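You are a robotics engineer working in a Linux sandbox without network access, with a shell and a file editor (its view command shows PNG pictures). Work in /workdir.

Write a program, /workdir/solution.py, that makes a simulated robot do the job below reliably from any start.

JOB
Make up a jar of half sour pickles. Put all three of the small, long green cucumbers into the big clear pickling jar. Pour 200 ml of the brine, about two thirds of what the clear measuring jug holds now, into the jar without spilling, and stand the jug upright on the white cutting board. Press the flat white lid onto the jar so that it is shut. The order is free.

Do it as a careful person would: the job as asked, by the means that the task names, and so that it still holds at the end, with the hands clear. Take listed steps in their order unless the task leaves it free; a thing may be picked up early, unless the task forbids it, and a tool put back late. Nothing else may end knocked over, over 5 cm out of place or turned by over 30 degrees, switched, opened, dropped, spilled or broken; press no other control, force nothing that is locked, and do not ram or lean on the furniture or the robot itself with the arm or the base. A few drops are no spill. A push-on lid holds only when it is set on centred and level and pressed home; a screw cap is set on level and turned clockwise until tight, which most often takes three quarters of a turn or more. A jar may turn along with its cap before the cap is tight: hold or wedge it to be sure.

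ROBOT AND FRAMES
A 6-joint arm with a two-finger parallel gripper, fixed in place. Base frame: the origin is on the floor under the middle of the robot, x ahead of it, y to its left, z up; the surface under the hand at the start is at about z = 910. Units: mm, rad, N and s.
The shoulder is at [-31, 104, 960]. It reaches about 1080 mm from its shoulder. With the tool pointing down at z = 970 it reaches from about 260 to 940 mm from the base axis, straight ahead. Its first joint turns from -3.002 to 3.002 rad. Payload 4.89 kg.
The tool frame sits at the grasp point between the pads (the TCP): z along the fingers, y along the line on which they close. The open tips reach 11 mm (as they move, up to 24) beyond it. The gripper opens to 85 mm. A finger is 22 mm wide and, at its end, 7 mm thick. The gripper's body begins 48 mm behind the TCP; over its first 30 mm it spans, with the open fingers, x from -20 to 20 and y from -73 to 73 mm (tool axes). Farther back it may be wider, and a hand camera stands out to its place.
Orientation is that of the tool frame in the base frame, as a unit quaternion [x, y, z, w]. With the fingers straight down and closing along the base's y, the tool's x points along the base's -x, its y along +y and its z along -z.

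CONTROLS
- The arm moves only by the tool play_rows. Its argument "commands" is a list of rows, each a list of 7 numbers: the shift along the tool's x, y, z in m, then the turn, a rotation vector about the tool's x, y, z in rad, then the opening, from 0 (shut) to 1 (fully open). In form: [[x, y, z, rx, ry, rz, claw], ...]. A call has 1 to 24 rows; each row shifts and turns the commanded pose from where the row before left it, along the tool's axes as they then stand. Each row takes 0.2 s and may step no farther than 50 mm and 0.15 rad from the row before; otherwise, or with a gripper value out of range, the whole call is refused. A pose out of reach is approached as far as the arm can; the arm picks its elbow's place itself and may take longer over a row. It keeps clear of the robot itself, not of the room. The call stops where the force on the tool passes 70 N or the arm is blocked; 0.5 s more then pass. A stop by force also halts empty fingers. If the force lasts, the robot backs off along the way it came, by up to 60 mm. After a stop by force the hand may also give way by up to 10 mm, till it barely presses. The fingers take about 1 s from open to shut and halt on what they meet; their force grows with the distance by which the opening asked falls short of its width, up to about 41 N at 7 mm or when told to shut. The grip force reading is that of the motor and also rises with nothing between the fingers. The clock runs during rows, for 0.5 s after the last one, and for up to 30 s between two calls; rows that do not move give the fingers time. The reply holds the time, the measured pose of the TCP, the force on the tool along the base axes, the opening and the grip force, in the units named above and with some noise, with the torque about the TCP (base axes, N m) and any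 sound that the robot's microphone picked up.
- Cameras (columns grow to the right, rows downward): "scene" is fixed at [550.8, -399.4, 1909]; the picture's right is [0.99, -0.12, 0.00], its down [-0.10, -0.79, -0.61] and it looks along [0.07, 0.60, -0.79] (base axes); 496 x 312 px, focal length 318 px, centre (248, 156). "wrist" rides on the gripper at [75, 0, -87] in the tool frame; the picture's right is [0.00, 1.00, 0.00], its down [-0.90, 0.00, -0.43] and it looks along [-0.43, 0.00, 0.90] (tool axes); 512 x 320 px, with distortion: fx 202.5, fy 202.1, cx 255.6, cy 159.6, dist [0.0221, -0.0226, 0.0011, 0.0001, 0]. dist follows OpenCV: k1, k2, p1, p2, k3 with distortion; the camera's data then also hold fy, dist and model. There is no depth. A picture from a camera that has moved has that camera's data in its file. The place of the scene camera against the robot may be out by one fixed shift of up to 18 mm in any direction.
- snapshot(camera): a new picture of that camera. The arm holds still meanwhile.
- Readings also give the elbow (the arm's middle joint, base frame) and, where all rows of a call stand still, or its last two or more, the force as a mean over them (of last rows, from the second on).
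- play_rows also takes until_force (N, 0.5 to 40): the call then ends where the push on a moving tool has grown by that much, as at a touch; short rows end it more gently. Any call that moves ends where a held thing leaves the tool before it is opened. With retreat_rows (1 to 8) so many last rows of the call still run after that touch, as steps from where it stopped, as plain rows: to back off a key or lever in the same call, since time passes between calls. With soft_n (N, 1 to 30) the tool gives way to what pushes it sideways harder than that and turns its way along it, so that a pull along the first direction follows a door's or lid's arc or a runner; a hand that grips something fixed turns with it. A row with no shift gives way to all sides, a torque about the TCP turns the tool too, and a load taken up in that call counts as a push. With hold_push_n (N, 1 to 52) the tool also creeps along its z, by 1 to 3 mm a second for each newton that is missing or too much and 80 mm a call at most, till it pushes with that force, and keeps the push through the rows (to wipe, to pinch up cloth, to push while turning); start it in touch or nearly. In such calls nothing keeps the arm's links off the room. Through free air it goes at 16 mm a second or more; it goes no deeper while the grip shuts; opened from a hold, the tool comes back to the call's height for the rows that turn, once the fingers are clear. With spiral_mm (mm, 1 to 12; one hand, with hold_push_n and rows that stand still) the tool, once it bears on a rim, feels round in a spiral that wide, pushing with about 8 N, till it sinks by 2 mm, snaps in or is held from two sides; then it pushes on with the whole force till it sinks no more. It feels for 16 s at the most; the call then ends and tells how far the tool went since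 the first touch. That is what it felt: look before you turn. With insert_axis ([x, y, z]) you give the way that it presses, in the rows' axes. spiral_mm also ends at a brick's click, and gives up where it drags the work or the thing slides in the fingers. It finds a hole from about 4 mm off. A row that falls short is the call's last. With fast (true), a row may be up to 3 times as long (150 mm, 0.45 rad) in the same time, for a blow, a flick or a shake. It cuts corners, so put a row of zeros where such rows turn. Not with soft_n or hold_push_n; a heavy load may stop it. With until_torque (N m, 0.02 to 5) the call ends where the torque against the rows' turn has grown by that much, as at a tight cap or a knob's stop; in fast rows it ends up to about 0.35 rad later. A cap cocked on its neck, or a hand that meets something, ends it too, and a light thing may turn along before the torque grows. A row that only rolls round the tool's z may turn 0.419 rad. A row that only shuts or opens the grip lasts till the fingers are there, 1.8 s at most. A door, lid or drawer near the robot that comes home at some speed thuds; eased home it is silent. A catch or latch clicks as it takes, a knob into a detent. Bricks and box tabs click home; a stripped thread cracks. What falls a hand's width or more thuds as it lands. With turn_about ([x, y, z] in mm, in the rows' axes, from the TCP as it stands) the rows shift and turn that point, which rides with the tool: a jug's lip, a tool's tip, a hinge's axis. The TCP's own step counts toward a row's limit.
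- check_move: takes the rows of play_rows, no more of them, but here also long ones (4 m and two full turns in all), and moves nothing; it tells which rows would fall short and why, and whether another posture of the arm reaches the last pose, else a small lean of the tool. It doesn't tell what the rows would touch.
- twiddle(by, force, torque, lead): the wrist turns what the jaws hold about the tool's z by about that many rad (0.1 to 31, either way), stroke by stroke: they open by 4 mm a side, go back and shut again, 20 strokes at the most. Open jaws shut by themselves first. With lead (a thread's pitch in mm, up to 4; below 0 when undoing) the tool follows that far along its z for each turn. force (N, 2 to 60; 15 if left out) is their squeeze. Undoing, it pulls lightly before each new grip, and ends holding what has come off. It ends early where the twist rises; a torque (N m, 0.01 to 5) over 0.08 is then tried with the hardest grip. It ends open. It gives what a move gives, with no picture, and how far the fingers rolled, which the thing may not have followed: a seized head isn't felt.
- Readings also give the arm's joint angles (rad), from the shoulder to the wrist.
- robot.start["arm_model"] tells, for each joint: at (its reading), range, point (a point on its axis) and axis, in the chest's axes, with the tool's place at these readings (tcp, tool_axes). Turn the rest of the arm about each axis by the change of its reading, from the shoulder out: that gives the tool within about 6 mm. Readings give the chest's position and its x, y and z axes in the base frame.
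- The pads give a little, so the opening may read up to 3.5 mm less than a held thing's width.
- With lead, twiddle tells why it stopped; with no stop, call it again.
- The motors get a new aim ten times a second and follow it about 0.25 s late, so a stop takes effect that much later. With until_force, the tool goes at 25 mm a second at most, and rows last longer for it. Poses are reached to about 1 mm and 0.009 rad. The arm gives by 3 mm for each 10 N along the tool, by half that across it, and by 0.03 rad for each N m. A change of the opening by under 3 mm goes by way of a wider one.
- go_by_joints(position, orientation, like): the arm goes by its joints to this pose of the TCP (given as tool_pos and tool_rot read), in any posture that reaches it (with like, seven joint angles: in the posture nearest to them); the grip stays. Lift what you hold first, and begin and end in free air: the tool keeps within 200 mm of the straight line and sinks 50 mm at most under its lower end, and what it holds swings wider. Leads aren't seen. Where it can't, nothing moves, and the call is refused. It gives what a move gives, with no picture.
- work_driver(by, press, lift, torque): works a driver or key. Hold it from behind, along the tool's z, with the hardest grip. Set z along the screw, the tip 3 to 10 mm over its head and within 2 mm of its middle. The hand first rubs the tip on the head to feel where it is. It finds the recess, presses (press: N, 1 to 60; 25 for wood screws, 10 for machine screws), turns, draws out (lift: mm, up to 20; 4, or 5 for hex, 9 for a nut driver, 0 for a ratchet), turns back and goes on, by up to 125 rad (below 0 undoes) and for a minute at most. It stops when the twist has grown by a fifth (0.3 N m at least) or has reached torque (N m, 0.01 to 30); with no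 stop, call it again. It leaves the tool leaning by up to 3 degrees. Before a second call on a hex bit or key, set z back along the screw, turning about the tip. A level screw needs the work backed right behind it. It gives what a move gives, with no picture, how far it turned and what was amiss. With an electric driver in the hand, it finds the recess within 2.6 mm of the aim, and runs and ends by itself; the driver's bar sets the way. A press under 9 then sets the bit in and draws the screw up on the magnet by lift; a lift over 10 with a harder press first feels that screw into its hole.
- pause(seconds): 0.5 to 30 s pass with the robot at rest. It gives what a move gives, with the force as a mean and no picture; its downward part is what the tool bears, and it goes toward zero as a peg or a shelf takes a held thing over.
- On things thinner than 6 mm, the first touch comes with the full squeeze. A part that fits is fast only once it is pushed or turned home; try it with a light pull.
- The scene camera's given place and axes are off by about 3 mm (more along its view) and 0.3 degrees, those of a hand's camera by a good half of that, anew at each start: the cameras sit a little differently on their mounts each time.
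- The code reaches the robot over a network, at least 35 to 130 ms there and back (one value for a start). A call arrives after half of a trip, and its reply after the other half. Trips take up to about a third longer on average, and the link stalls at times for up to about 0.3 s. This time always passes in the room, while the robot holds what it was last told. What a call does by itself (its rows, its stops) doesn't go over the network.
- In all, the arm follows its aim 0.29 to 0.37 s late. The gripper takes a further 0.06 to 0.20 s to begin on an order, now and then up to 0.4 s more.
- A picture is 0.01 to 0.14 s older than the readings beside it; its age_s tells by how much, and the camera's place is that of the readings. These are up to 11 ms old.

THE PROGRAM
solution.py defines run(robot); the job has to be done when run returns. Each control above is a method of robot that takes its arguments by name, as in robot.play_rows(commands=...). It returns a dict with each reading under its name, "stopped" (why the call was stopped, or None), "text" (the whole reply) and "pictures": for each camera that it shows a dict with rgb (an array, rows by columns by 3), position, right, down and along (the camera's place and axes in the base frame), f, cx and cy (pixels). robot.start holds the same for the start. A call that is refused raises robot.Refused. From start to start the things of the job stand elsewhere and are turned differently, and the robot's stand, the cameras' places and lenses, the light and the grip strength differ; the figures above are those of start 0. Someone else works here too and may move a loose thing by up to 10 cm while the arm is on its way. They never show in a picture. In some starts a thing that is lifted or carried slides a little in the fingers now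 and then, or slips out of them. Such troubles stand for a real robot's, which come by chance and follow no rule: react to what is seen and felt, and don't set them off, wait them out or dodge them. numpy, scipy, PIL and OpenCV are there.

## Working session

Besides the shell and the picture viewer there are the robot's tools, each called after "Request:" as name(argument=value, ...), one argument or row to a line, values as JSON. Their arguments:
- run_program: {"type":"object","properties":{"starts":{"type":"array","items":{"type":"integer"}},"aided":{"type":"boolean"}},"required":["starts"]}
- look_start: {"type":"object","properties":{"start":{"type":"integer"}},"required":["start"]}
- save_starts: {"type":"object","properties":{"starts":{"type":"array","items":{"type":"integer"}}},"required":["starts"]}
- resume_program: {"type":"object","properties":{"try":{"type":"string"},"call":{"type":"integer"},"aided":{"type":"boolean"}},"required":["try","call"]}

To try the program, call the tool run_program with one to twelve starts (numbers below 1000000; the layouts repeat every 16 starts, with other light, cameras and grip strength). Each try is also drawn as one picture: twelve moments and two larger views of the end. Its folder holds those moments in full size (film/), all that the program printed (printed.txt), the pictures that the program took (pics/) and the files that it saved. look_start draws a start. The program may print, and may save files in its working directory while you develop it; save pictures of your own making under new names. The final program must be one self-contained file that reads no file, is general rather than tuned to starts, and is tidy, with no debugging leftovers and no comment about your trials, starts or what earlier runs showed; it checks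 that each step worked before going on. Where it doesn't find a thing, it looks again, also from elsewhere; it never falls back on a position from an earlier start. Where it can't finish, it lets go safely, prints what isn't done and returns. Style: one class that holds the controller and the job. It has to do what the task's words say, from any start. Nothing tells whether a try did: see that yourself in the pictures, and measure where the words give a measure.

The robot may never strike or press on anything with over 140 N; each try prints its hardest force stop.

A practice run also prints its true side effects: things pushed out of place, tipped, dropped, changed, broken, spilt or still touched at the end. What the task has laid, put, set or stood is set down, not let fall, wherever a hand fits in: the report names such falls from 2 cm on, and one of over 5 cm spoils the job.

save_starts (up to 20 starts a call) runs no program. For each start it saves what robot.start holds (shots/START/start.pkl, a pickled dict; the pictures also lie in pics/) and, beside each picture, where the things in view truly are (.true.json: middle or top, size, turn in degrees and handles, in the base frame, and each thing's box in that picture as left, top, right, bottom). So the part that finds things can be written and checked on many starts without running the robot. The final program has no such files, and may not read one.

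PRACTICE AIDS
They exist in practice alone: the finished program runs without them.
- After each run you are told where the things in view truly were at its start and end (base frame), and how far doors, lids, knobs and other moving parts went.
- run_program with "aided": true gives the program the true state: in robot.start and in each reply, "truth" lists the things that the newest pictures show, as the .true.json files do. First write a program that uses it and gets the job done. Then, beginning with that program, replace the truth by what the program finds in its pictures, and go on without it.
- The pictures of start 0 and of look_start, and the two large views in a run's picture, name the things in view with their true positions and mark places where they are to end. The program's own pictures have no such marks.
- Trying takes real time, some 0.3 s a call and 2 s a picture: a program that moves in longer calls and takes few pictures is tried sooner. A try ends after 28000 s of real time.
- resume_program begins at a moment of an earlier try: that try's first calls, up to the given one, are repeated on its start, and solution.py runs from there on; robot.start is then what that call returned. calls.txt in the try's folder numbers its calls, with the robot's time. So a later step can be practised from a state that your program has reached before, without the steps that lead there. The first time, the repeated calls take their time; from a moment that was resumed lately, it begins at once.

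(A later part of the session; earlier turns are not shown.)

```bash
cd /workdir; for k in 10 4 13; do echo == $k; grep "weigh\|\* \|Trouble\|lift_jug\|better" runs/025_start$k/printed.txt | cut -c1-120; done
```

```text
== 10
    110.6 weigh -0.06 ((1,), [0.03, 0.0, 0.0], 38.2, 0.0, 0)
    157.0 weigh -0.09 ((1,), [-0.04, -0.02, 0.0], 36.4, 0.0, 0)
    210.2 weigh 0.12 ((1,), [0.0, 0.0, 0.0], 38.4, 0.0, 0)
    221.8 better_place [[[-30.2, -48.1, 135.7], '..'], [970.1, 235.6, 910.0], 0.01] 
    249.4 lift_jug  
       * 260.9 [940.8, 186.5, 1047.0] [-0.1, -0.6, -5.1] [-0.22, 0.08, -0.01] 5.3 18.1 ['stopped in row 21: the force on
    291.2 lift_jug  
    321.8 weigh 4.47 ((30,), [-0.03, 0.38, 0.0], 10.2, 19.2, 0)
    350.9 weigh 4.26 ((1.5,), [-0.06, 0.04, -0.01], 10.2, 19.5, 0)
    354.5 weigh 4.34 ((3,), [-0.06, 0.03, -0.01], 10.2, 19.7, 0)
    359.4 weigh 3.73 ((1.5,), [-0.08, 0.02, 0.0], 10.2, 20.2, 13)
    363.0 weigh 3.68 ((3,), [-0.06, 0.07, 0.03], 10.2, 19.9, 13)
    368.1 weigh 3.16 ((1.5,), [-0.08, 0.01, 0.0], 10.2, 20.6, 79)
    376.6 weigh 3.08 ((8,), [-0.06, 0.03, 0.04], 10.2, 20.4, 79)
    381.1 weigh 2.88 ((1.5,), [-0.08, -0.05, 0.02], 10.2, 19.8, 139)
    401.7 weigh 2.67 ((20,), [-0.06, 0.02, 0.01], 10.2, 19.6, 139)
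    405.2 weigh 2.64 ((1.5,), [-0.07, -0.04, 0.01], 10.2, 19.5, 180)
    425.8 weigh 2.59 ((20,), [-0.08, -0.03, -0.03], 10.2, 20.3, 180)
    429.1 weigh 2.5 ((1.5,), [-0.05, -0.04, 0.01], 10.2, 19.7, 188)
    449.6 weigh 2.37 ((20,), [-0.03, -0.02, 0.0], 10.2, 20.2, 188)
       * 472.1 [435.5, 667.0, 1029.3] [0.5, -0.1, -1.1] [0.02, -0.02, 0.02] 10.2 19.6 ['stopped in row 19: the force on 
    * 567.3 [717.4, 245.7, 1119.6] [-0.8, 0.1, 0.3] [0.02, 0.01, 0.02] 11.6 19.9 ['stopped in row 14: the force on the t
    * 570.3 [718.4, 239.1, 1121.7] [0.0, -0.4, -0.2] [0.02, -0.02, 0.03] 11.6 19.8 ['stopped in row 8: the force on the 
       * 602.8 [712.7, 299.2, 1128.6] [0.1, -0.8, 0.2] [0.0, 0.0, -0.03] 0.0 10.4 ['stopped in row 16: the force on the 
    * 605.4 [712.3, 299.1, 1127.0] [-3.8, -2.9, 23.8] [-0.12, 0.06, 0.0] 0.0 9.9 ['heard: snap']
== 4
    120.3 weigh -0.23 ((1,), [0.0, 0.02, 0.0], 36.5, 0.1, 0)
    170.7 weigh 0.08 ((1,), [-0.04, -0.02, -0.05], 38.6, 0.0, 0)
    224.5 weigh 0.05 ((1,), [0.01, 0.0, -0.05], 38.3, 0.0, 0)
    236.8 better_place [[[25.7, -50.6, 136.0], '..'], [685.3, 446.9, 910.0], -1.95] 
    266.1 lift_jug  
       * 279.6 [628.6, 440.4, 1048.6] [1.3, 0.8, -3.0] [-0.04, -0.01, -0.01] 4.7 21.8 ['stopped in row 21: the force on 
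    291.7 better_place [[[25.7, -50.6, 136.0], '..'], [738.9, 394.4, 910.0], -3.0] 
    312.6 lift_jug  
       * 326.0 [705.8, 441.1, 1047.0] [-0.3, 0.0, -2.9] [0.05, 0.07, -0.06] 4.8 22.4 ['stopped in row 21: the force on t
    360.8 lift_jug  
    391.4 weigh 4.52 ((30,), [0.04, -0.42, -0.01], 9.9, 23.8, 0)
    424.4 weigh 4.21 ((1.5,), [-0.06, -0.01, -0.02], 9.7, 23.6, 0)
    428.1 weigh 4.32 ((3,), [-0.05, 0.02, 0.01], 9.7, 23.9, 0)
    433.6 weigh 3.79 ((1.5,), [-0.01, 0.01, -0.01], 9.7, 23.8, 20)
    437.1 weigh 3.58 ((3,), [-0.04, -0.02, 0.03], 9.7, 23.3, 20)
    442.5 weigh 3.19 ((1.5,), [0.0, 0.04, 0.0], 9.7, 23.8, 94)
    451.1 weigh 3.11 ((8,), [0.0, 0.02, -0.03], 9.7, 23.8, 94)
    455.8 weigh 3.09 ((1.5,), [0.04, 0.02, -0.01], 9.7, 24.6, 141)
    476.4 weigh 2.7 ((20,), [0.01, 0.03, -0.02], 9.7, 23.7, 141)
    480.1 weigh 2.5 ((1.5,), [-0.05, 0.06, 0.02], 9.7, 23.7, 182)
    500.7 weigh 2.51 ((20,), [-0.03, 0.06, 0.04], 9.7, 24.1, 182)
       * 524.0 [524.3, 573.1, 1028.9] [-0.6, -0.1, -2.1] [-0.06, -0.03, 0.0] 9.7 23.7 ['stopped in row 20: the force on 
    * 629.6 [589.5, 244.9, 1118.6] [-0.2, 0.1, 1.4] [0.0, -0.01, -0.01] 11.7 23.5 ['stopped in row 15: the force on the 
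    * 633.1 [584.7, 238.4, 1119.5] [-0.7, 0.6, 0.3] [-0.02, 0.03, 0.02] 11.7 23.7 ['stopped in row 9: the force on the t
       * 667.0 [618.8, 279.8, 1128.5] [0.2, 0.6, 0.1] [0.03, 0.03, 0.02] 0.0 14.3 ['stopped in row 18: the force on the 
    * 669.8 [620.1, 280.7, 1126.9] [4.0, 2.4, 25.9] [0.02, 0.07, 0.01] 0.0 14.1 ['heard: snap']
== 13
    109.7 weigh 0.02 ((1,), [0.0, 0.0, -0.03], 38.1, 0.0, 0)
    162.3 weigh 0.03 ((1,), [0.0, 0.05, -0.01], 36.5, 0.0, 0)
    211.1 weigh -0.24 ((1,), [0.01, 0.01, -0.01], 38.8, 0.0, 0)
       * 239.2 [779.5, 130.5, 1015.4] [-0.5, 0.7, -0.1] [0.0, -0.03, 0.0] 28.5 0.1 ['stopped in row 13: the force on the
    244.3 lift_jug  
    274.8 weigh 4.46 ((30,), [-0.03, 0.38, -0.02], 10.2, 34.7, 0)
    303.8 weigh 4.16 ((1.5,), [-0.07, 0.0, -0.01], 10.2, 35.1, 0)
    307.3 weigh 4.45 ((3,), [-0.04, 0.03, 0.02], 10.2, 34.6, 0)
    312.4 weigh 3.86 ((1.5,), [-0.06, 0.02, 0.02], 10.2, 34.5, 1)
    316.0 weigh 3.6 ((3,), [-0.04, -0.03, -0.01], 10.2, 34.3, 1)
    321.1 weigh 3.08 ((1.5,), [-0.04, -0.04, -0.01], 10.2, 35.4, 86)
    329.7 weigh 3.07 ((8,), [0.0, -0.01, 0.0], 10.2, 34.7, 86)
    334.3 weigh 2.84 ((1.5,), [-0.08, -0.04, 0.03], 10.2, 34.2, 139)
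    354.8 weigh 2.72 ((20,), [-0.01, -0.06, -0.01], 10.2, 34.6, 139)
    358.6 weigh 2.5 ((1.5,), [-0.05, -0.03, 0.01], 10.2, 34.7, 174)
    379.1 weigh 2.46 ((20,), [-0.01, 0.0, -0.04], 10.2, 34.8, 174)
       * 400.2 [405.0, 565.9, 1027.3] [-0.4, 1.1, -1.4] [-0.01, 0.0, -0.02] 10.2 35.0 ['stopped in row 20: the force on 
    * 494.1 [627.6, 260.5, 1118.9] [0.2, -0.5, 0.5] [-0.03, 0.02, 0.05] 11.7 34.6 ['stopped in row 13: the force on the 
    * 498.1 [620.3, 252.8, 1120.6] [-0.3, -0.7, -0.4] [-0.02, -0.02, 0.01] 11.7 34.7 ['stopped in row 13: the force on t
       * 531.1 [657.5, 295.6, 1128.5] [0.7, -0.2, 0.2] [0.01, 0.04, 0.0] 0.3 25.1 ['stopped in row 16: the force on the 
    * 535.5 [657.2, 295.6, 1182.9] [0.4, 0.5, -0.5] [-0.02, -0.01, 0.01] 0.3 27.9 ['heard: snap']
```

View /workdir/runs/025_start10/film.png

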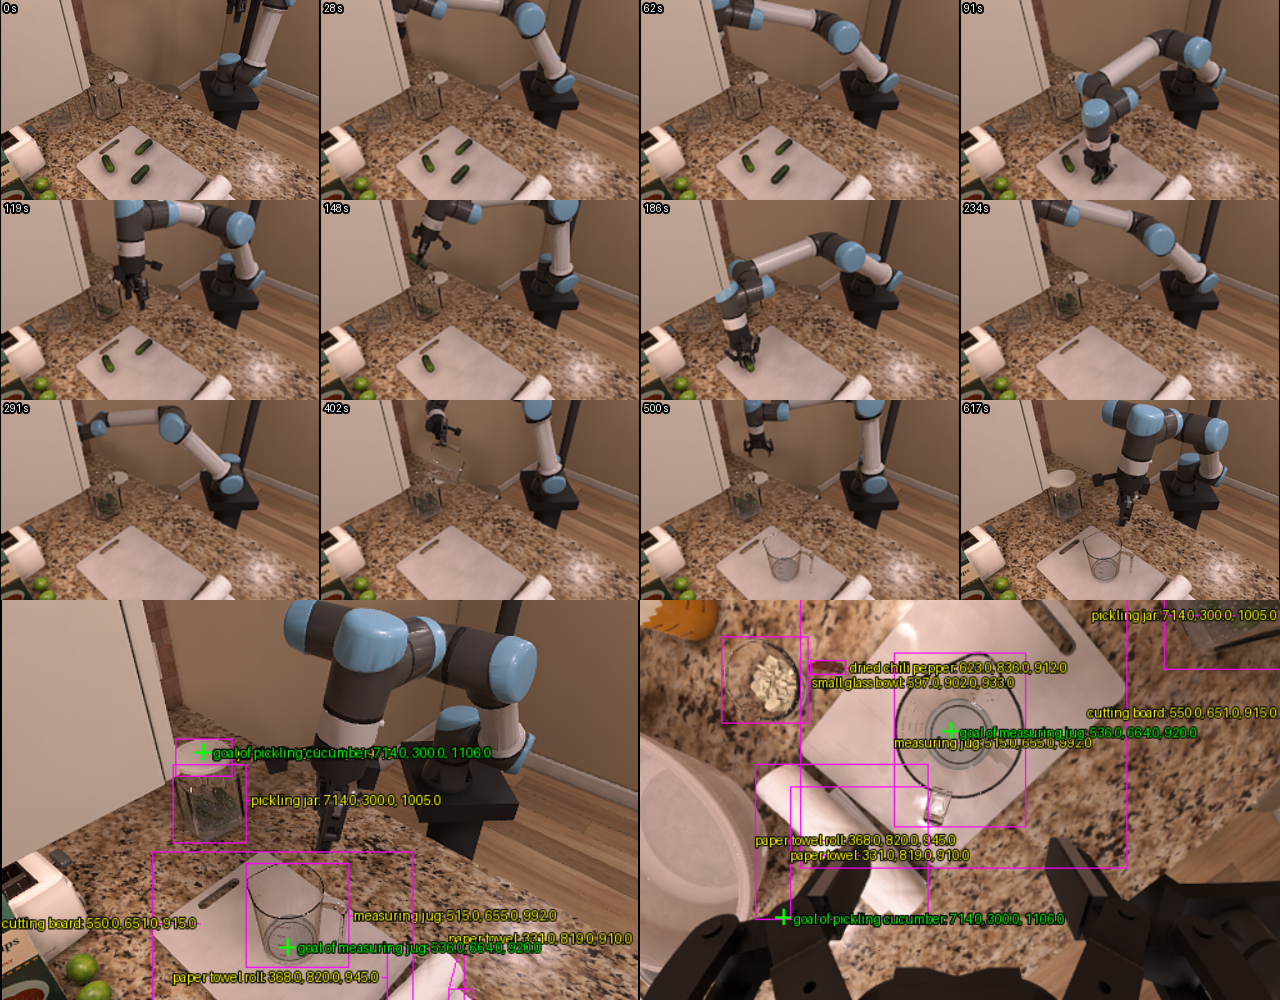

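```bash
cd /workdir && wc -l src/*.py && cat mk.sh && cat full.py && cat dev_base.py && cat src/00_head.py src/10_motion.py
```

```text
  112 src/00_head.py
  259 src/10_motion.py
  264 src/15_see.py
  112 src/20_look.py
   96 src/30_cucumbers.py
  211 src/40_jug.py
  215 src/50_lid.py
   49 src/60_job.py
 1318 total
#!/bin/bash
cat src/*.py dev_base.py "$@" > solution.py; python3 -m py_compile solution.py
def run(robot):
    s=Dev(robot)
    try: s.run()
    finally: pickle.dump(s.pics,open('pics.pkl','wb'))


import functools, pickle
np.set_printoptions(suppress=True, precision=2, linewidth=200)
def brief(v):
    if isinstance(v,(list,tuple)): return [brief(x) for x in v][:3]
    if isinstance(v,np.ndarray): return v.round(2 if np.abs(v).max()<7 else 1).tolist() if v.size<7 else '..'
    if isinstance(v,float): return round(float(v),2)
    if isinstance(v,dict): return 'pic'
    return v
class Dev(PickleJob):
    truth=[]; depth=0; npic=0
    def note(self, reply):
        super().note(reply)
        ex=[l for l in reply['text'].split('\n') if 'heard' in l or (l.startswith('stopped') )]
        if ex: print('   '*self.depth,'*',reply['time'],brief(self.pos),reply['wrist_force'],reply['torque'],self.width,reply['finger_force'],[e[:70] for e in ex])
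        return reply
    def tell(self,t):
        super().tell(t)
        if not isinstance(t,RuntimeError):
            import traceback; print(traceback.format_exc())
    def picture(self):
        self.note(self.robot.pause(seconds=0.6)); d=self.robot.snapshot(camera="wrist"); self.truth=d.get('truth') or []
        self.pics=getattr(self,'pics',[]); self.pics.append((dict(d['pictures']['wrist']),self.pos,self.rot,self.width,self.mount,self.truth,self.stack[-1] if self.stack else ''))
        tr={t['name'].split()[-1]:t for t in self.truth if 'centre' in t}
        print('   '*self.depth,'pic',len(self.pics)-1,' '.join(f"{n}{tr[n]['centre']}y{tr[n]['yaw']}t{tr[n]['tilt']}" for n in ('jar','jug','lid') if n in tr).replace('.0','').replace(' ',''))
        return self.develop(d['pictures']['wrist'])
Dev.stack=[]
def logged(name):
    f=getattr(PickleJob,name)
    @functools.wraps(f)
    def g(self,*a,**k):
        self.stack.append(name); self.depth+=1
        try: r=f(self,*a,**k)
        finally: self.depth-=1; self.stack.pop()
        extra={'calibrate':lambda:brief(self.mount*[1,1,1,1e3,1e3,1e3]),'set_width':lambda:(a,self.width,self.reply['finger_force']),'press_lid':lambda:brief(self.pos),'weigh':lambda:(a,self.reply['torque'],self.width,self.reply['finger_force'],round(self.poured))}.get(name,lambda:'')()
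        print('   '*self.depth,self.reply['time'],name,brief(r) if r is not None else '',extra,flush=True); return r
    setattr(Dev,name,g)
for n in 'calibrate spot_board spot_jar spot_jug spot_lid spot_cucumbers spot_edge spot_held_lid lift_jug set_jug_down better_place get_bearings fetch_cucumber drop_cucumber fetch_jug glance_at_jar pour stand_jug slide_lid fetch_lid set_lid_on centre_lid press_lid touch_lid let_go weigh pouring_side standing_place hooking_side carry'.split(): logged(n)
"""Makes up a jar of half sour pickles: cucumbers in, 200 ml of brine, jug on the board, lid on.

Lengths are in mm, forces in N, and all places are in the robot's base frame. A pose is a pair of the
TCP's place and the tool's axes (as columns). The place of a thing is the middle of its foot.
"""
import itertools

import cv2
import numpy as np
from scipy import ndimage, optimize
from scipy.spatial.transform import Rotation

UP = np.array([0.0, 0.0, 1.0])

# The arm and the hand.
SHOULDER = np.array([60.0, 0.0, 960.0])
UPPER_ARM, FOREARM, WRIST_SIDE, WRIST_LINK, HAND = 425.0, 392.0, 134.0, 100.0, 242.1
JOINT_LOW = np.array([-2.9, -1.55, 0.3, -1.05, -2.85, -2.95])
JOINT_HIGH = np.array([2.9, 1.85, 2.75, 4.6, 2.85, 2.95])
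OPENING, SHUT_TIPS = 85.0, 24.0
CAMERA_AT, CAMERA_LEAN = np.array([75.0, 0.0, -87.0]), 0.4443

# The things of the job.
COUNTER_Z, BOARD_Z, BOARD_SIZE = 910.0, 920.0, (400.0, 290.0)
JAR_HEIGHT, JAR_MOUTH, JAR_BEAD, JAR_BODY = 190.0, 51.3, 57.5, 76.0
JUG_HEIGHT, JUG_RIM, JUG_SPOUT = 145.0, 58.5, 71.0
JUG_HANDLE, JUG_BAR, JUG_WALL = np.array([-96.0, 0.0, 100.0]), 10.0, 2.5
JUG_OPENING = 28.0
LID_RADIUS, LID_HEIGHT, LID_PLATE = 62.5, 12.0, 5.0
LID_PINCHED = np.array([0.0, 0.0, LID_RADIUS - 1])
CUCUMBERS, CUCUMBER_RADIUS, CUCUMBER_GRIP = 3, 15.0, 12.0
BRINE_ML, BRINE_SLACK, NEWTON_PER_ML, ML_PER_DEGREE = 200.0, 6.0, 0.01, 15.0

# The least scores at which a thing counts as seen.
BOARD_SEEN, JAR_SEEN, JUG_SEEN, LID_SEEN = 0.2, 0.35, 0.26, 0.27

# The kitchen, as boxes (along the counter, into it, up) about the middle of the cutting board.
FAR, FRONT = 5000.0, -432.0
KEEP_OUT = np.array([
    [[-FAR, FRONT - 6, 0], [FAR, FAR, COUNTER_Z]],   # counter
    [[-FAR, FRONT - 18, 0], [FAR, FAR, 830]],        # drawers and their handles
    [[885, -FAR, 0], [FAR, FAR, FAR]],               # side wall and its plug
    [[-45, 105, 1390], [FAR, FAR, FAR]],             # wall cabinet
    [[240, 185, 0], [FAR, FAR, 1130]],               # appliances
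    [[720, 185, 0], [FAR, FAR, FAR]],                # blender
    [[740, 155, 0], [FAR, FAR, 1160]],               # wine glass
    [[-FAR, 250, 0], [FAR, FAR, 1150]],              # groceries
    [[-FAR, 165, 0], [FAR, FAR, 955]],               # small things behind the board
    [[-320, -170, 0], [-225, FAR, 985]],             # paper towels
    [[-FAR, -120, 0], [-320, FAR, 1040]],            # bowl
    [[150, -330, 0], [FAR, FAR, 1105]],              # where jar and jug may be, while they are not found
], float)


def unit(vector):
    return vector / np.linalg.norm(vector, axis=-1, keepdims=True)


def heading(angle):
    """The level unit vector at this angle from the base's x; for several angles, one in each row."""
    return np.stack([np.cos(angle), np.sin(angle), 0.0 * angle], axis=-1)


def compass(count):
    """So many angles, evenly round the circle."""
    return np.linspace(-np.pi, np.pi, count, endpoint=False)


def bearing(vector):
    return float(np.arctan2(vector[1], vector[0]))


def wrap(angle):
    return (angle + np.pi) % (2 * np.pi) - np.pi


def at_height(point, z):
    return np.array([point[0], point[1], z], float)


def apart(a, b):
    """The level distance between two places."""
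    return float(np.hypot(a[0] - b[0], a[1] - b[1]))


def turn(axis, angle):
    return Rotation.from_rotvec(np.multiply.outer(angle, axis)).as_matrix()


def tool_axes(z, y):
    """The tool's axes with the fingers along z, closing as nearly along y as can be."""
    z = unit(z)
    y = unit(y - z * np.sum(y * z, axis=-1, keepdims=True))
    return np.stack([np.cross(y, z), y, z], axis=-1)


def shifted(pose, shift):
    return pose[0] + shift, pose[1]


def subdivide(poses, stride, swing):
    """The places and the axes, in steps no longer than these, of straight ways through the poses."""
    places, axes = [poses[0][0][None]], [poses[0][1][None]]
    for (pos, rot), (next_pos, next_rot) in zip(poses, poses[1:]):
        twist = Rotation.from_matrix(rot.T @ next_rot).as_rotvec()
        steps = int(max(1, np.ceil(np.linalg.norm(next_pos - pos) / stride), np.ceil(np.linalg.norm(twist) / swing)))
        shares = np.arange(1, steps + 1) / steps
        places.append(pos + np.outer(shares, next_pos - pos))
        axes.append(rot @ turn(twist, shares))
    return np.concatenate(places), np.concatenate(axes)


class PickleJob:
    """The controller, the eyes and the job."""

    def __init__(self, robot):
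        self.robot = robot
        self.random = np.random.default_rng(0)
        self.claw = 1.0
        self.mount = np.zeros(6)
        self.white = 0.0
        self.board = self.along = self.into = None
        self.jar = self.jug = self.spout = self.lid = None
        self.cucumbers = []
        self.unsure = True
        self.held, self.load, self.home = None, np.zeros((0, 4)), None
        self.inside = 0
        self.full_weight = None
        self.poured = 0.0
        self.lid_lifted = False
        self.note(robot.start)

    # ------------------------------------------------------------------ the arm's geometry

    @staticmethod
    def joints_for(pos, rot, hand=1):
        """The six joint angles for a pose or for rows of poses, nan out of reach. hand picks the wrist's posture."""
        x, y, z = np.moveaxis(rot, -1, 0)
        wrist = pos - HAND * z - SHOULDER
        radius = np.maximum(np.hypot(wrist[..., 0], wrist[..., 1]), WRIST_SIDE)
        pan = np.arctan2(wrist[..., 1], wrist[..., 0]) - np.arcsin(WRIST_SIDE / radius)
        out, side = heading(pan), heading(pan + np.pi / 2)
        yaw = hand * np.arccos(np.clip((z * side).sum(-1), -1, 1))
        pitch = np.arctan2(-hand * (z * out).sum(-1), -hand * z[..., 2])
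        link = out * np.cos(pitch)[..., None] - UP * np.sin(pitch)[..., None]
        cuff = wrist - WRIST_LINK * link
        reach, rise = (cuff * out).sum(-1), cuff[..., 2]
        bend = np.clip((reach ** 2 + rise ** 2 - UPPER_ARM ** 2 - FOREARM ** 2) / (2 * UPPER_ARM * FOREARM), -1, 1)
        elbow = np.arccos(bend)
        lift = np.arctan2(reach, rise) - np.arctan2(FOREARM * np.sin(elbow), UPPER_ARM + FOREARM * bend)
        flex = (lift + elbow - pitch + 1.33) % (2 * np.pi) - 1.33
        roll = np.arctan2((y * link).sum(-1), -(x * link).sum(-1))
        joints = np.stack([pan, lift, elbow, flex, yaw, roll], axis=-1)
        fine = np.all((joints > JOINT_LOW) & (joints < JOINT_HIGH), axis=-1) & (radius > WRIST_SIDE + 60)
        return np.where(fine[..., None], joints, np.nan)

    @staticmethod
    def chain(joints):
        """For rows of joint angles: the TCP, the tool's axes, and the middles and radii of balls that cover the arm."""
        pan, lift, elbow, flex, yaw, roll = np.atleast_2d(joints).T[:, :, None]
        out, side = heading(pan[:, 0]), heading(pan[:, 0] + np.pi / 2)
        knee = SHOULDER + UPPER_ARM * (out * np.sin(lift) + UP * np.cos(lift))
        cuff = knee + FOREARM * (out * np.sin(lift + elbow) + UP * np.cos(lift + elbow))
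        pitch = lift + elbow - flex
        link = out * np.cos(pitch) - UP * np.sin(pitch)
        wrist = cuff + WRIST_SIDE * side + WRIST_LINK * link
        z = side * np.cos(yaw) - (UP * np.cos(pitch) + out * np.sin(pitch)) * np.sin(yaw)
        x = -link * np.cos(roll) - np.cross(z, link) * np.sin(roll)
        balls = [(SHOULDER + s * (knee - SHOULDER) + 138 * side, 62) for s in np.linspace(0, 1, 7)]
        balls += [(knee + s * (cuff - knee) + 7 * side, 62 - 15 * s) for s in np.linspace(0, 1, 8)]
        balls += [(cuff + s * side, 52) for s in (-25, 60)]
        balls += [(wrist + s * link, 52) for s in (-125, -75, -25, 25)]
        balls += [(wrist + s * z, 48) for s in (-25, 35, 75)]
        middles, radii = zip(*balls)
        rot = np.stack([x, np.cross(z, x), z], axis=2)
        return wrist + HAND * z, rot, np.stack(middles, axis=1), np.array(radii, float)

    @staticmethod
    def hand_balls(width, fingers):
        """Balls (x, y, z, radius) in the tool frame that cover the hand."""
        balls = [[0, 0, -125, 42], [0, 0, -90, 40], [82, 0, -100, 30], [55, 0, -125, 22], [-50, 0, -115, 32]]
        for sign in (-1, 1):
            balls += [[0, sign * 50, -72, 22], [0, sign * (22 + 0.4 * width), -42, 20]]
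            if fingers:
                balls += [[0, sign * (width / 2), z, 11] for z in (-15, 0, 13 - 0.13 * width)]
        return np.array(balls, float)

    def posts(self, ignore, spare):
        """The upright cylinders (x, y, top, radius) of what stands about, with room to spare for jar and jug."""
        posts, ignore = [[0, 0, 850, 225], [SHOULDER[0], 0, 1030, 70]], (*ignore, self.held)
        if self.jar is not None and "jar" not in ignore:
            posts.append([*self.jar[:2], self.jar[2] + JAR_HEIGHT + LID_PLATE, LID_RADIUS + spare])
            posts.append([*self.jar[:2], self.jar[2] + JAR_HEIGHT - 42, JAR_BODY + spare])
        if self.jug is not None and "jug" not in ignore:
            for offset, radius in ((0, JUG_RIM + 3), (50, 23), (-80, 24)):
                posts.append([*(self.jug + offset * heading(self.spout))[:2], self.jug[2] + JUG_HEIGHT, radius + spare])
        if self.lid is not None and "lid" not in ignore:
            posts.append([*self.lid[:2], self.lid[2] + LID_HEIGHT, LID_RADIUS])
        for (middle, angle), offset in itertools.product(self.cucumbers, (-30, -10, 10, 30)):
            posts.append([*(middle + offset * heading(angle))[:2], middle[2] + CUCUMBER_RADIUS, CUCUMBER_RADIUS])
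        return np.array(posts, float)

    def gaps(self, middles, radii, ignore=(), spare=0):
        """How far each ball keeps from the kitchen and the things in it."""
        posts = self.posts(ignore, spare)
        beside = np.linalg.norm(middles[..., None, :2] - posts[:, :2], axis=-1) - posts[:, 3]
        outside = [np.stack([beside, middles[..., None, 2] - posts[:, 2], 0 * beside - FAR], axis=-1)]
        if self.board is not None:
            boxes = KEEP_OUT if self.unsure else KEEP_OUT[:-1]
            local = (middles - at_height(self.board, 0)) @ np.column_stack([self.along, self.into, UP])
            outside.append(np.maximum(boxes[:, 0] - local[..., None, :], local[..., None, :] - boxes[:, 1]))
        outside = np.concatenate(outside, axis=-2)
        distance = np.linalg.norm(np.maximum(outside, 0), axis=-1) + np.minimum(outside.max(axis=-1), 0)
        return distance.min(axis=-1) - radii

    def clearance(self, joints, width=None, load=None, fingers=True, ignore=(), spare=0):
        """For rows of joint angles: the least gap between robot and surroundings, or between hand and arm."""
        pos, rot, arm, arm_radii = self.chain(joints)
        hand = self.hand_balls(self.width if width is None else width, fingers)
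        hand = np.vstack([hand, self.load if load is None else load])
        middles = pos[:, None] + np.einsum("nij,kj->nki", rot, hand[:, :3])
        own = np.linalg.norm(middles[:, :, None] - arm[:, None, :16], axis=-1) - hand[:, 3, None] - arm_radii[:16]
        return np.minimum.reduce([self.gaps(arm[:, 3:], arm_radii[3:], spare=spare).min(axis=1),
                                  self.gaps(middles, hand[:, 3], ignore, spare).min(axis=1), own.min(axis=(1, 2))])

    def track(self, poses, start=None):
        """The joint angles along straight ways through the poses, or None if the arm cannot follow smoothly."""
        places, axes = subdivide(poses, 30, 0.1)
        postures = np.nan_to_num(np.stack([self.joints_for(places, axes, hand) for hand in (1, -1)], axis=1), nan=99)
        joints = [postures[0, 0] if start is None else start]
        for choices in postures:
            steps = np.abs(choices - joints[-1]).max(axis=1)
            if steps.min() > 0.4 or choices[steps.argmin(), 0] == 99:
                return None
            joints.append(choices[steps.argmin()])
        return np.array(joints[1:])

    def room_along(self, poses, start=None, **how):
        """The least clearance on straight ways through the poses; -inf if the arm cannot follow."""
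        joints = self.track(poses, start)
        return -np.inf if joints is None else float(self.clearance(joints, **how).min())

    def keeps_clear(self, joints, margin, **how):
        """Whether a way in joint angles keeps the margin, or near its ends as much as these have."""
        ends = joints[[0, -1]]
        need = np.minimum(self.clearance(ends, **how) - 3 + 100 * np.abs(joints[:, None] - ends).max(axis=2), margin)
        return all(np.all(self.clearance(joints[k::4], **how) >= need[k::4].min(axis=1))
                   for k in range(min(4, len(joints))))

    def joint_way(self, goal):
        """Joint angles at the corners of a free way to the goal, wide of jar and jug where it can be; or None."""
        ends = np.array([self.joints, goal])
        spread = np.array([0.3, 0.4, 0.4, 0.6, 0.5, 0.4])
        for spare in [spare for spare in (100, 50) if self.clearance(ends, spare=spare).min() > 15] + [0]:
            for scale, stops in ((0, 0), (0.4, 1), (0.5, 2), (1.0, 1), (1.0, 2), (1.6, 2), (1.6, 3))[:4 if spare else 7]:
                count = 150 if stops else 1
                vias = ends[0] + np.sort(self.random.random((count, stops, 1)), axis=1) * (ends[1] - ends[0])
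                vias += scale * (spread * self.random.normal(size=(count, stops, 6)) - [0, 0.25, 0, 0, 0, 0])
                ways = [np.vstack([ends[0], via, ends[1]]) for via in np.clip(vias, JOINT_LOW, JOINT_HIGH)]
                for way in sorted(ways, key=lambda way: np.linalg.norm(np.diff(way, axis=0) / spread, axis=1).sum()):
                    legs = [np.linspace(a, b, 2 + int(np.abs(b - a).max() / 0.06)) for a, b in zip(way, way[1:])]
                    if self.keeps_clear(np.vstack(legs), 25, spare=spare):
                        return way
        return None

    def level_way(self, start, joints, goal, tries=60, **how):
        """Poses of a free way on which the tool only swings about the upright and leans as its ends do; or None."""
        short = wrap(bearing(goal[1][:, 2]) - bearing(start[1][:, 2]))
        lean = Rotation.from_matrix(start[1].T @ turn(UP, -short) @ goal[1]).as_rotvec()
        top = max(start[0][2], goal[0][2])
        for attempt, sweep in itertools.product(range(tries), (short, short - 2 * np.pi * np.sign(short))):
            wander = min(attempt / 20, 1)
            corners = np.array([at_height(start[0] + s * (goal[0] - start[0]), top) for s in (0.2, 0.9)])
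            corners += wander * ([110, 110, 45] * self.random.normal(size=(2, 3)) + 20 * UP)
            shares = np.sort(np.clip([0.2, 0.9] + 0.35 * wander * self.random.normal(size=2), 0, 1))
            shares = np.interp(np.arange(19) / 6, range(4), [0, *shares, 1])
            places = np.column_stack([np.interp(np.arange(19) / 6, range(4), axis)
                                      for axis in np.vstack([start[0], corners, goal[0]]).T])
            way = list(zip(places, turn(UP, sweep * shares) @ start[1] @ turn(lean, shares)))
            along = self.track(way, joints)
            if along is not None and self.keeps_clear(along, 22, **how):
                return way
        return None

    # ------------------------------------------------------------------ moving

    def note(self, reply):
        self.reply = reply
        self.pos = np.array(reply["tool_pos"], float)
        self.rot = Rotation.from_quat(reply["tool_rot"]).as_matrix()
        self.joints = np.delete(np.array(reply["joint angles"], float), 2)
        self.width = float(reply["grip_width"])
        return reply

    @property
    def pose(self):
        return self.pos, self.rot

    def follow(self, poses, stride=40.0, swing=0.12, touch=None):
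        """Goes straight from pose to pose. With touch, it stops at that force and tells whether it did."""
        places, axes = subdivide([self.pose, *poses], stride, swing)
        shifts = np.einsum("nji,nj->ni", axes[:-1], np.diff(places, axis=0)) / 1000
        twists = Rotation.from_matrix(axes[:-1].transpose(0, 2, 1) @ axes[1:]).as_rotvec()
        rows = np.column_stack([shifts, twists, np.full(len(shifts), self.claw)])
        for part in np.array_split(rows, int(np.ceil(len(rows) / 24))):
            options = {"until_force": touch} if touch else {}
            stopped = self.note(self.robot.play_rows(commands=part.tolist(), **options))["stopped"]
            if stopped and touch and "as was asked" in stopped:
                return True
            if stopped:
                raise RuntimeError(stopped)
        return False

    def move(self, pose, exact=False, **options):
        """Goes straight to a pose; with exact, it makes up for what it missed."""
        touched = self.follow([pose], **options)
        for _ in range(2 if exact and not touched else 0):
            if len(subdivide([self.pose, pose], 0.7, 0.005)[0]) > 2:
                self.follow([pose], stride=5)
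        if not touched and len(subdivide([self.pose, pose], 20, 0.08)[0]) > 2:
            raise RuntimeError("the arm does not reach its goal")
        return touched

    def shift(self, by, **options):
        return self.move(shifted(self.pose, by), **options)

    def travel(self, goal):
        """Goes to these joint angles by a way that keeps clear of everything."""
        for _ in range(3):
            way = self.joint_way(goal) if np.isfinite(goal).all() else None
            if way is None:
                raise RuntimeError("there is no free way for the arm")
            poses = []
            for a, b in zip(way, way[1:]):
                fine = len(subdivide(list(zip(*self.chain(np.linspace(a, b, 12))[:2])), 4, 0.012)[0])
                count = int(np.ceil(max(fine / 10, np.abs(b - a).max() / 0.13)))
                poses += zip(*self.chain(np.linspace(a, b, count + 1)[1:])[:2])
            self.follow(poses, stride=49, swing=0.148)
            if np.abs(self.joints - goal).max() < 0.15:
                return
        raise RuntimeError("the arm does not reach its goal")

    def carry(self, goal):
        """Takes what the hand holds to a pose without tipping it."""
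        way = self.level_way(self.pose, self.joints, goal, tries=300)
        if way is None:
            raise RuntimeError("there is no free way for what the hand holds")
        self.follow(way[1:], stride=25, swing=0.08)
        self.move(goal, exact=True)

    def set_width(self, width):
        claw = float(np.clip(width / OPENING, 0, 1))
        if claw != self.claw:
            self.robot.play_rows(commands=[[0, 0, 0, 0, 0, 0, claw]])
            self.claw = claw
            self.note(self.robot.pause(seconds=0.6))

    def take(self, name, balls):
        """Notes that the hand now holds a thing, covered by these balls, and where it took it."""
        self.held, self.load, self.home = name, np.array(balls, float), self.pose

    def holding(self):
        return self.held is not None and self.width > 1 and self.reply["finger_force"] > 3

    def release(self, width):
        self.held, self.load, self.home = None, np.zeros((0, 4)), None
        self.set_width(width)

    def weigh(self, seconds):
        """The load that the hand bears, as a mean over some seconds."""
        return -float(self.note(self.robot.pause(seconds=seconds))["mean force"][2])
```

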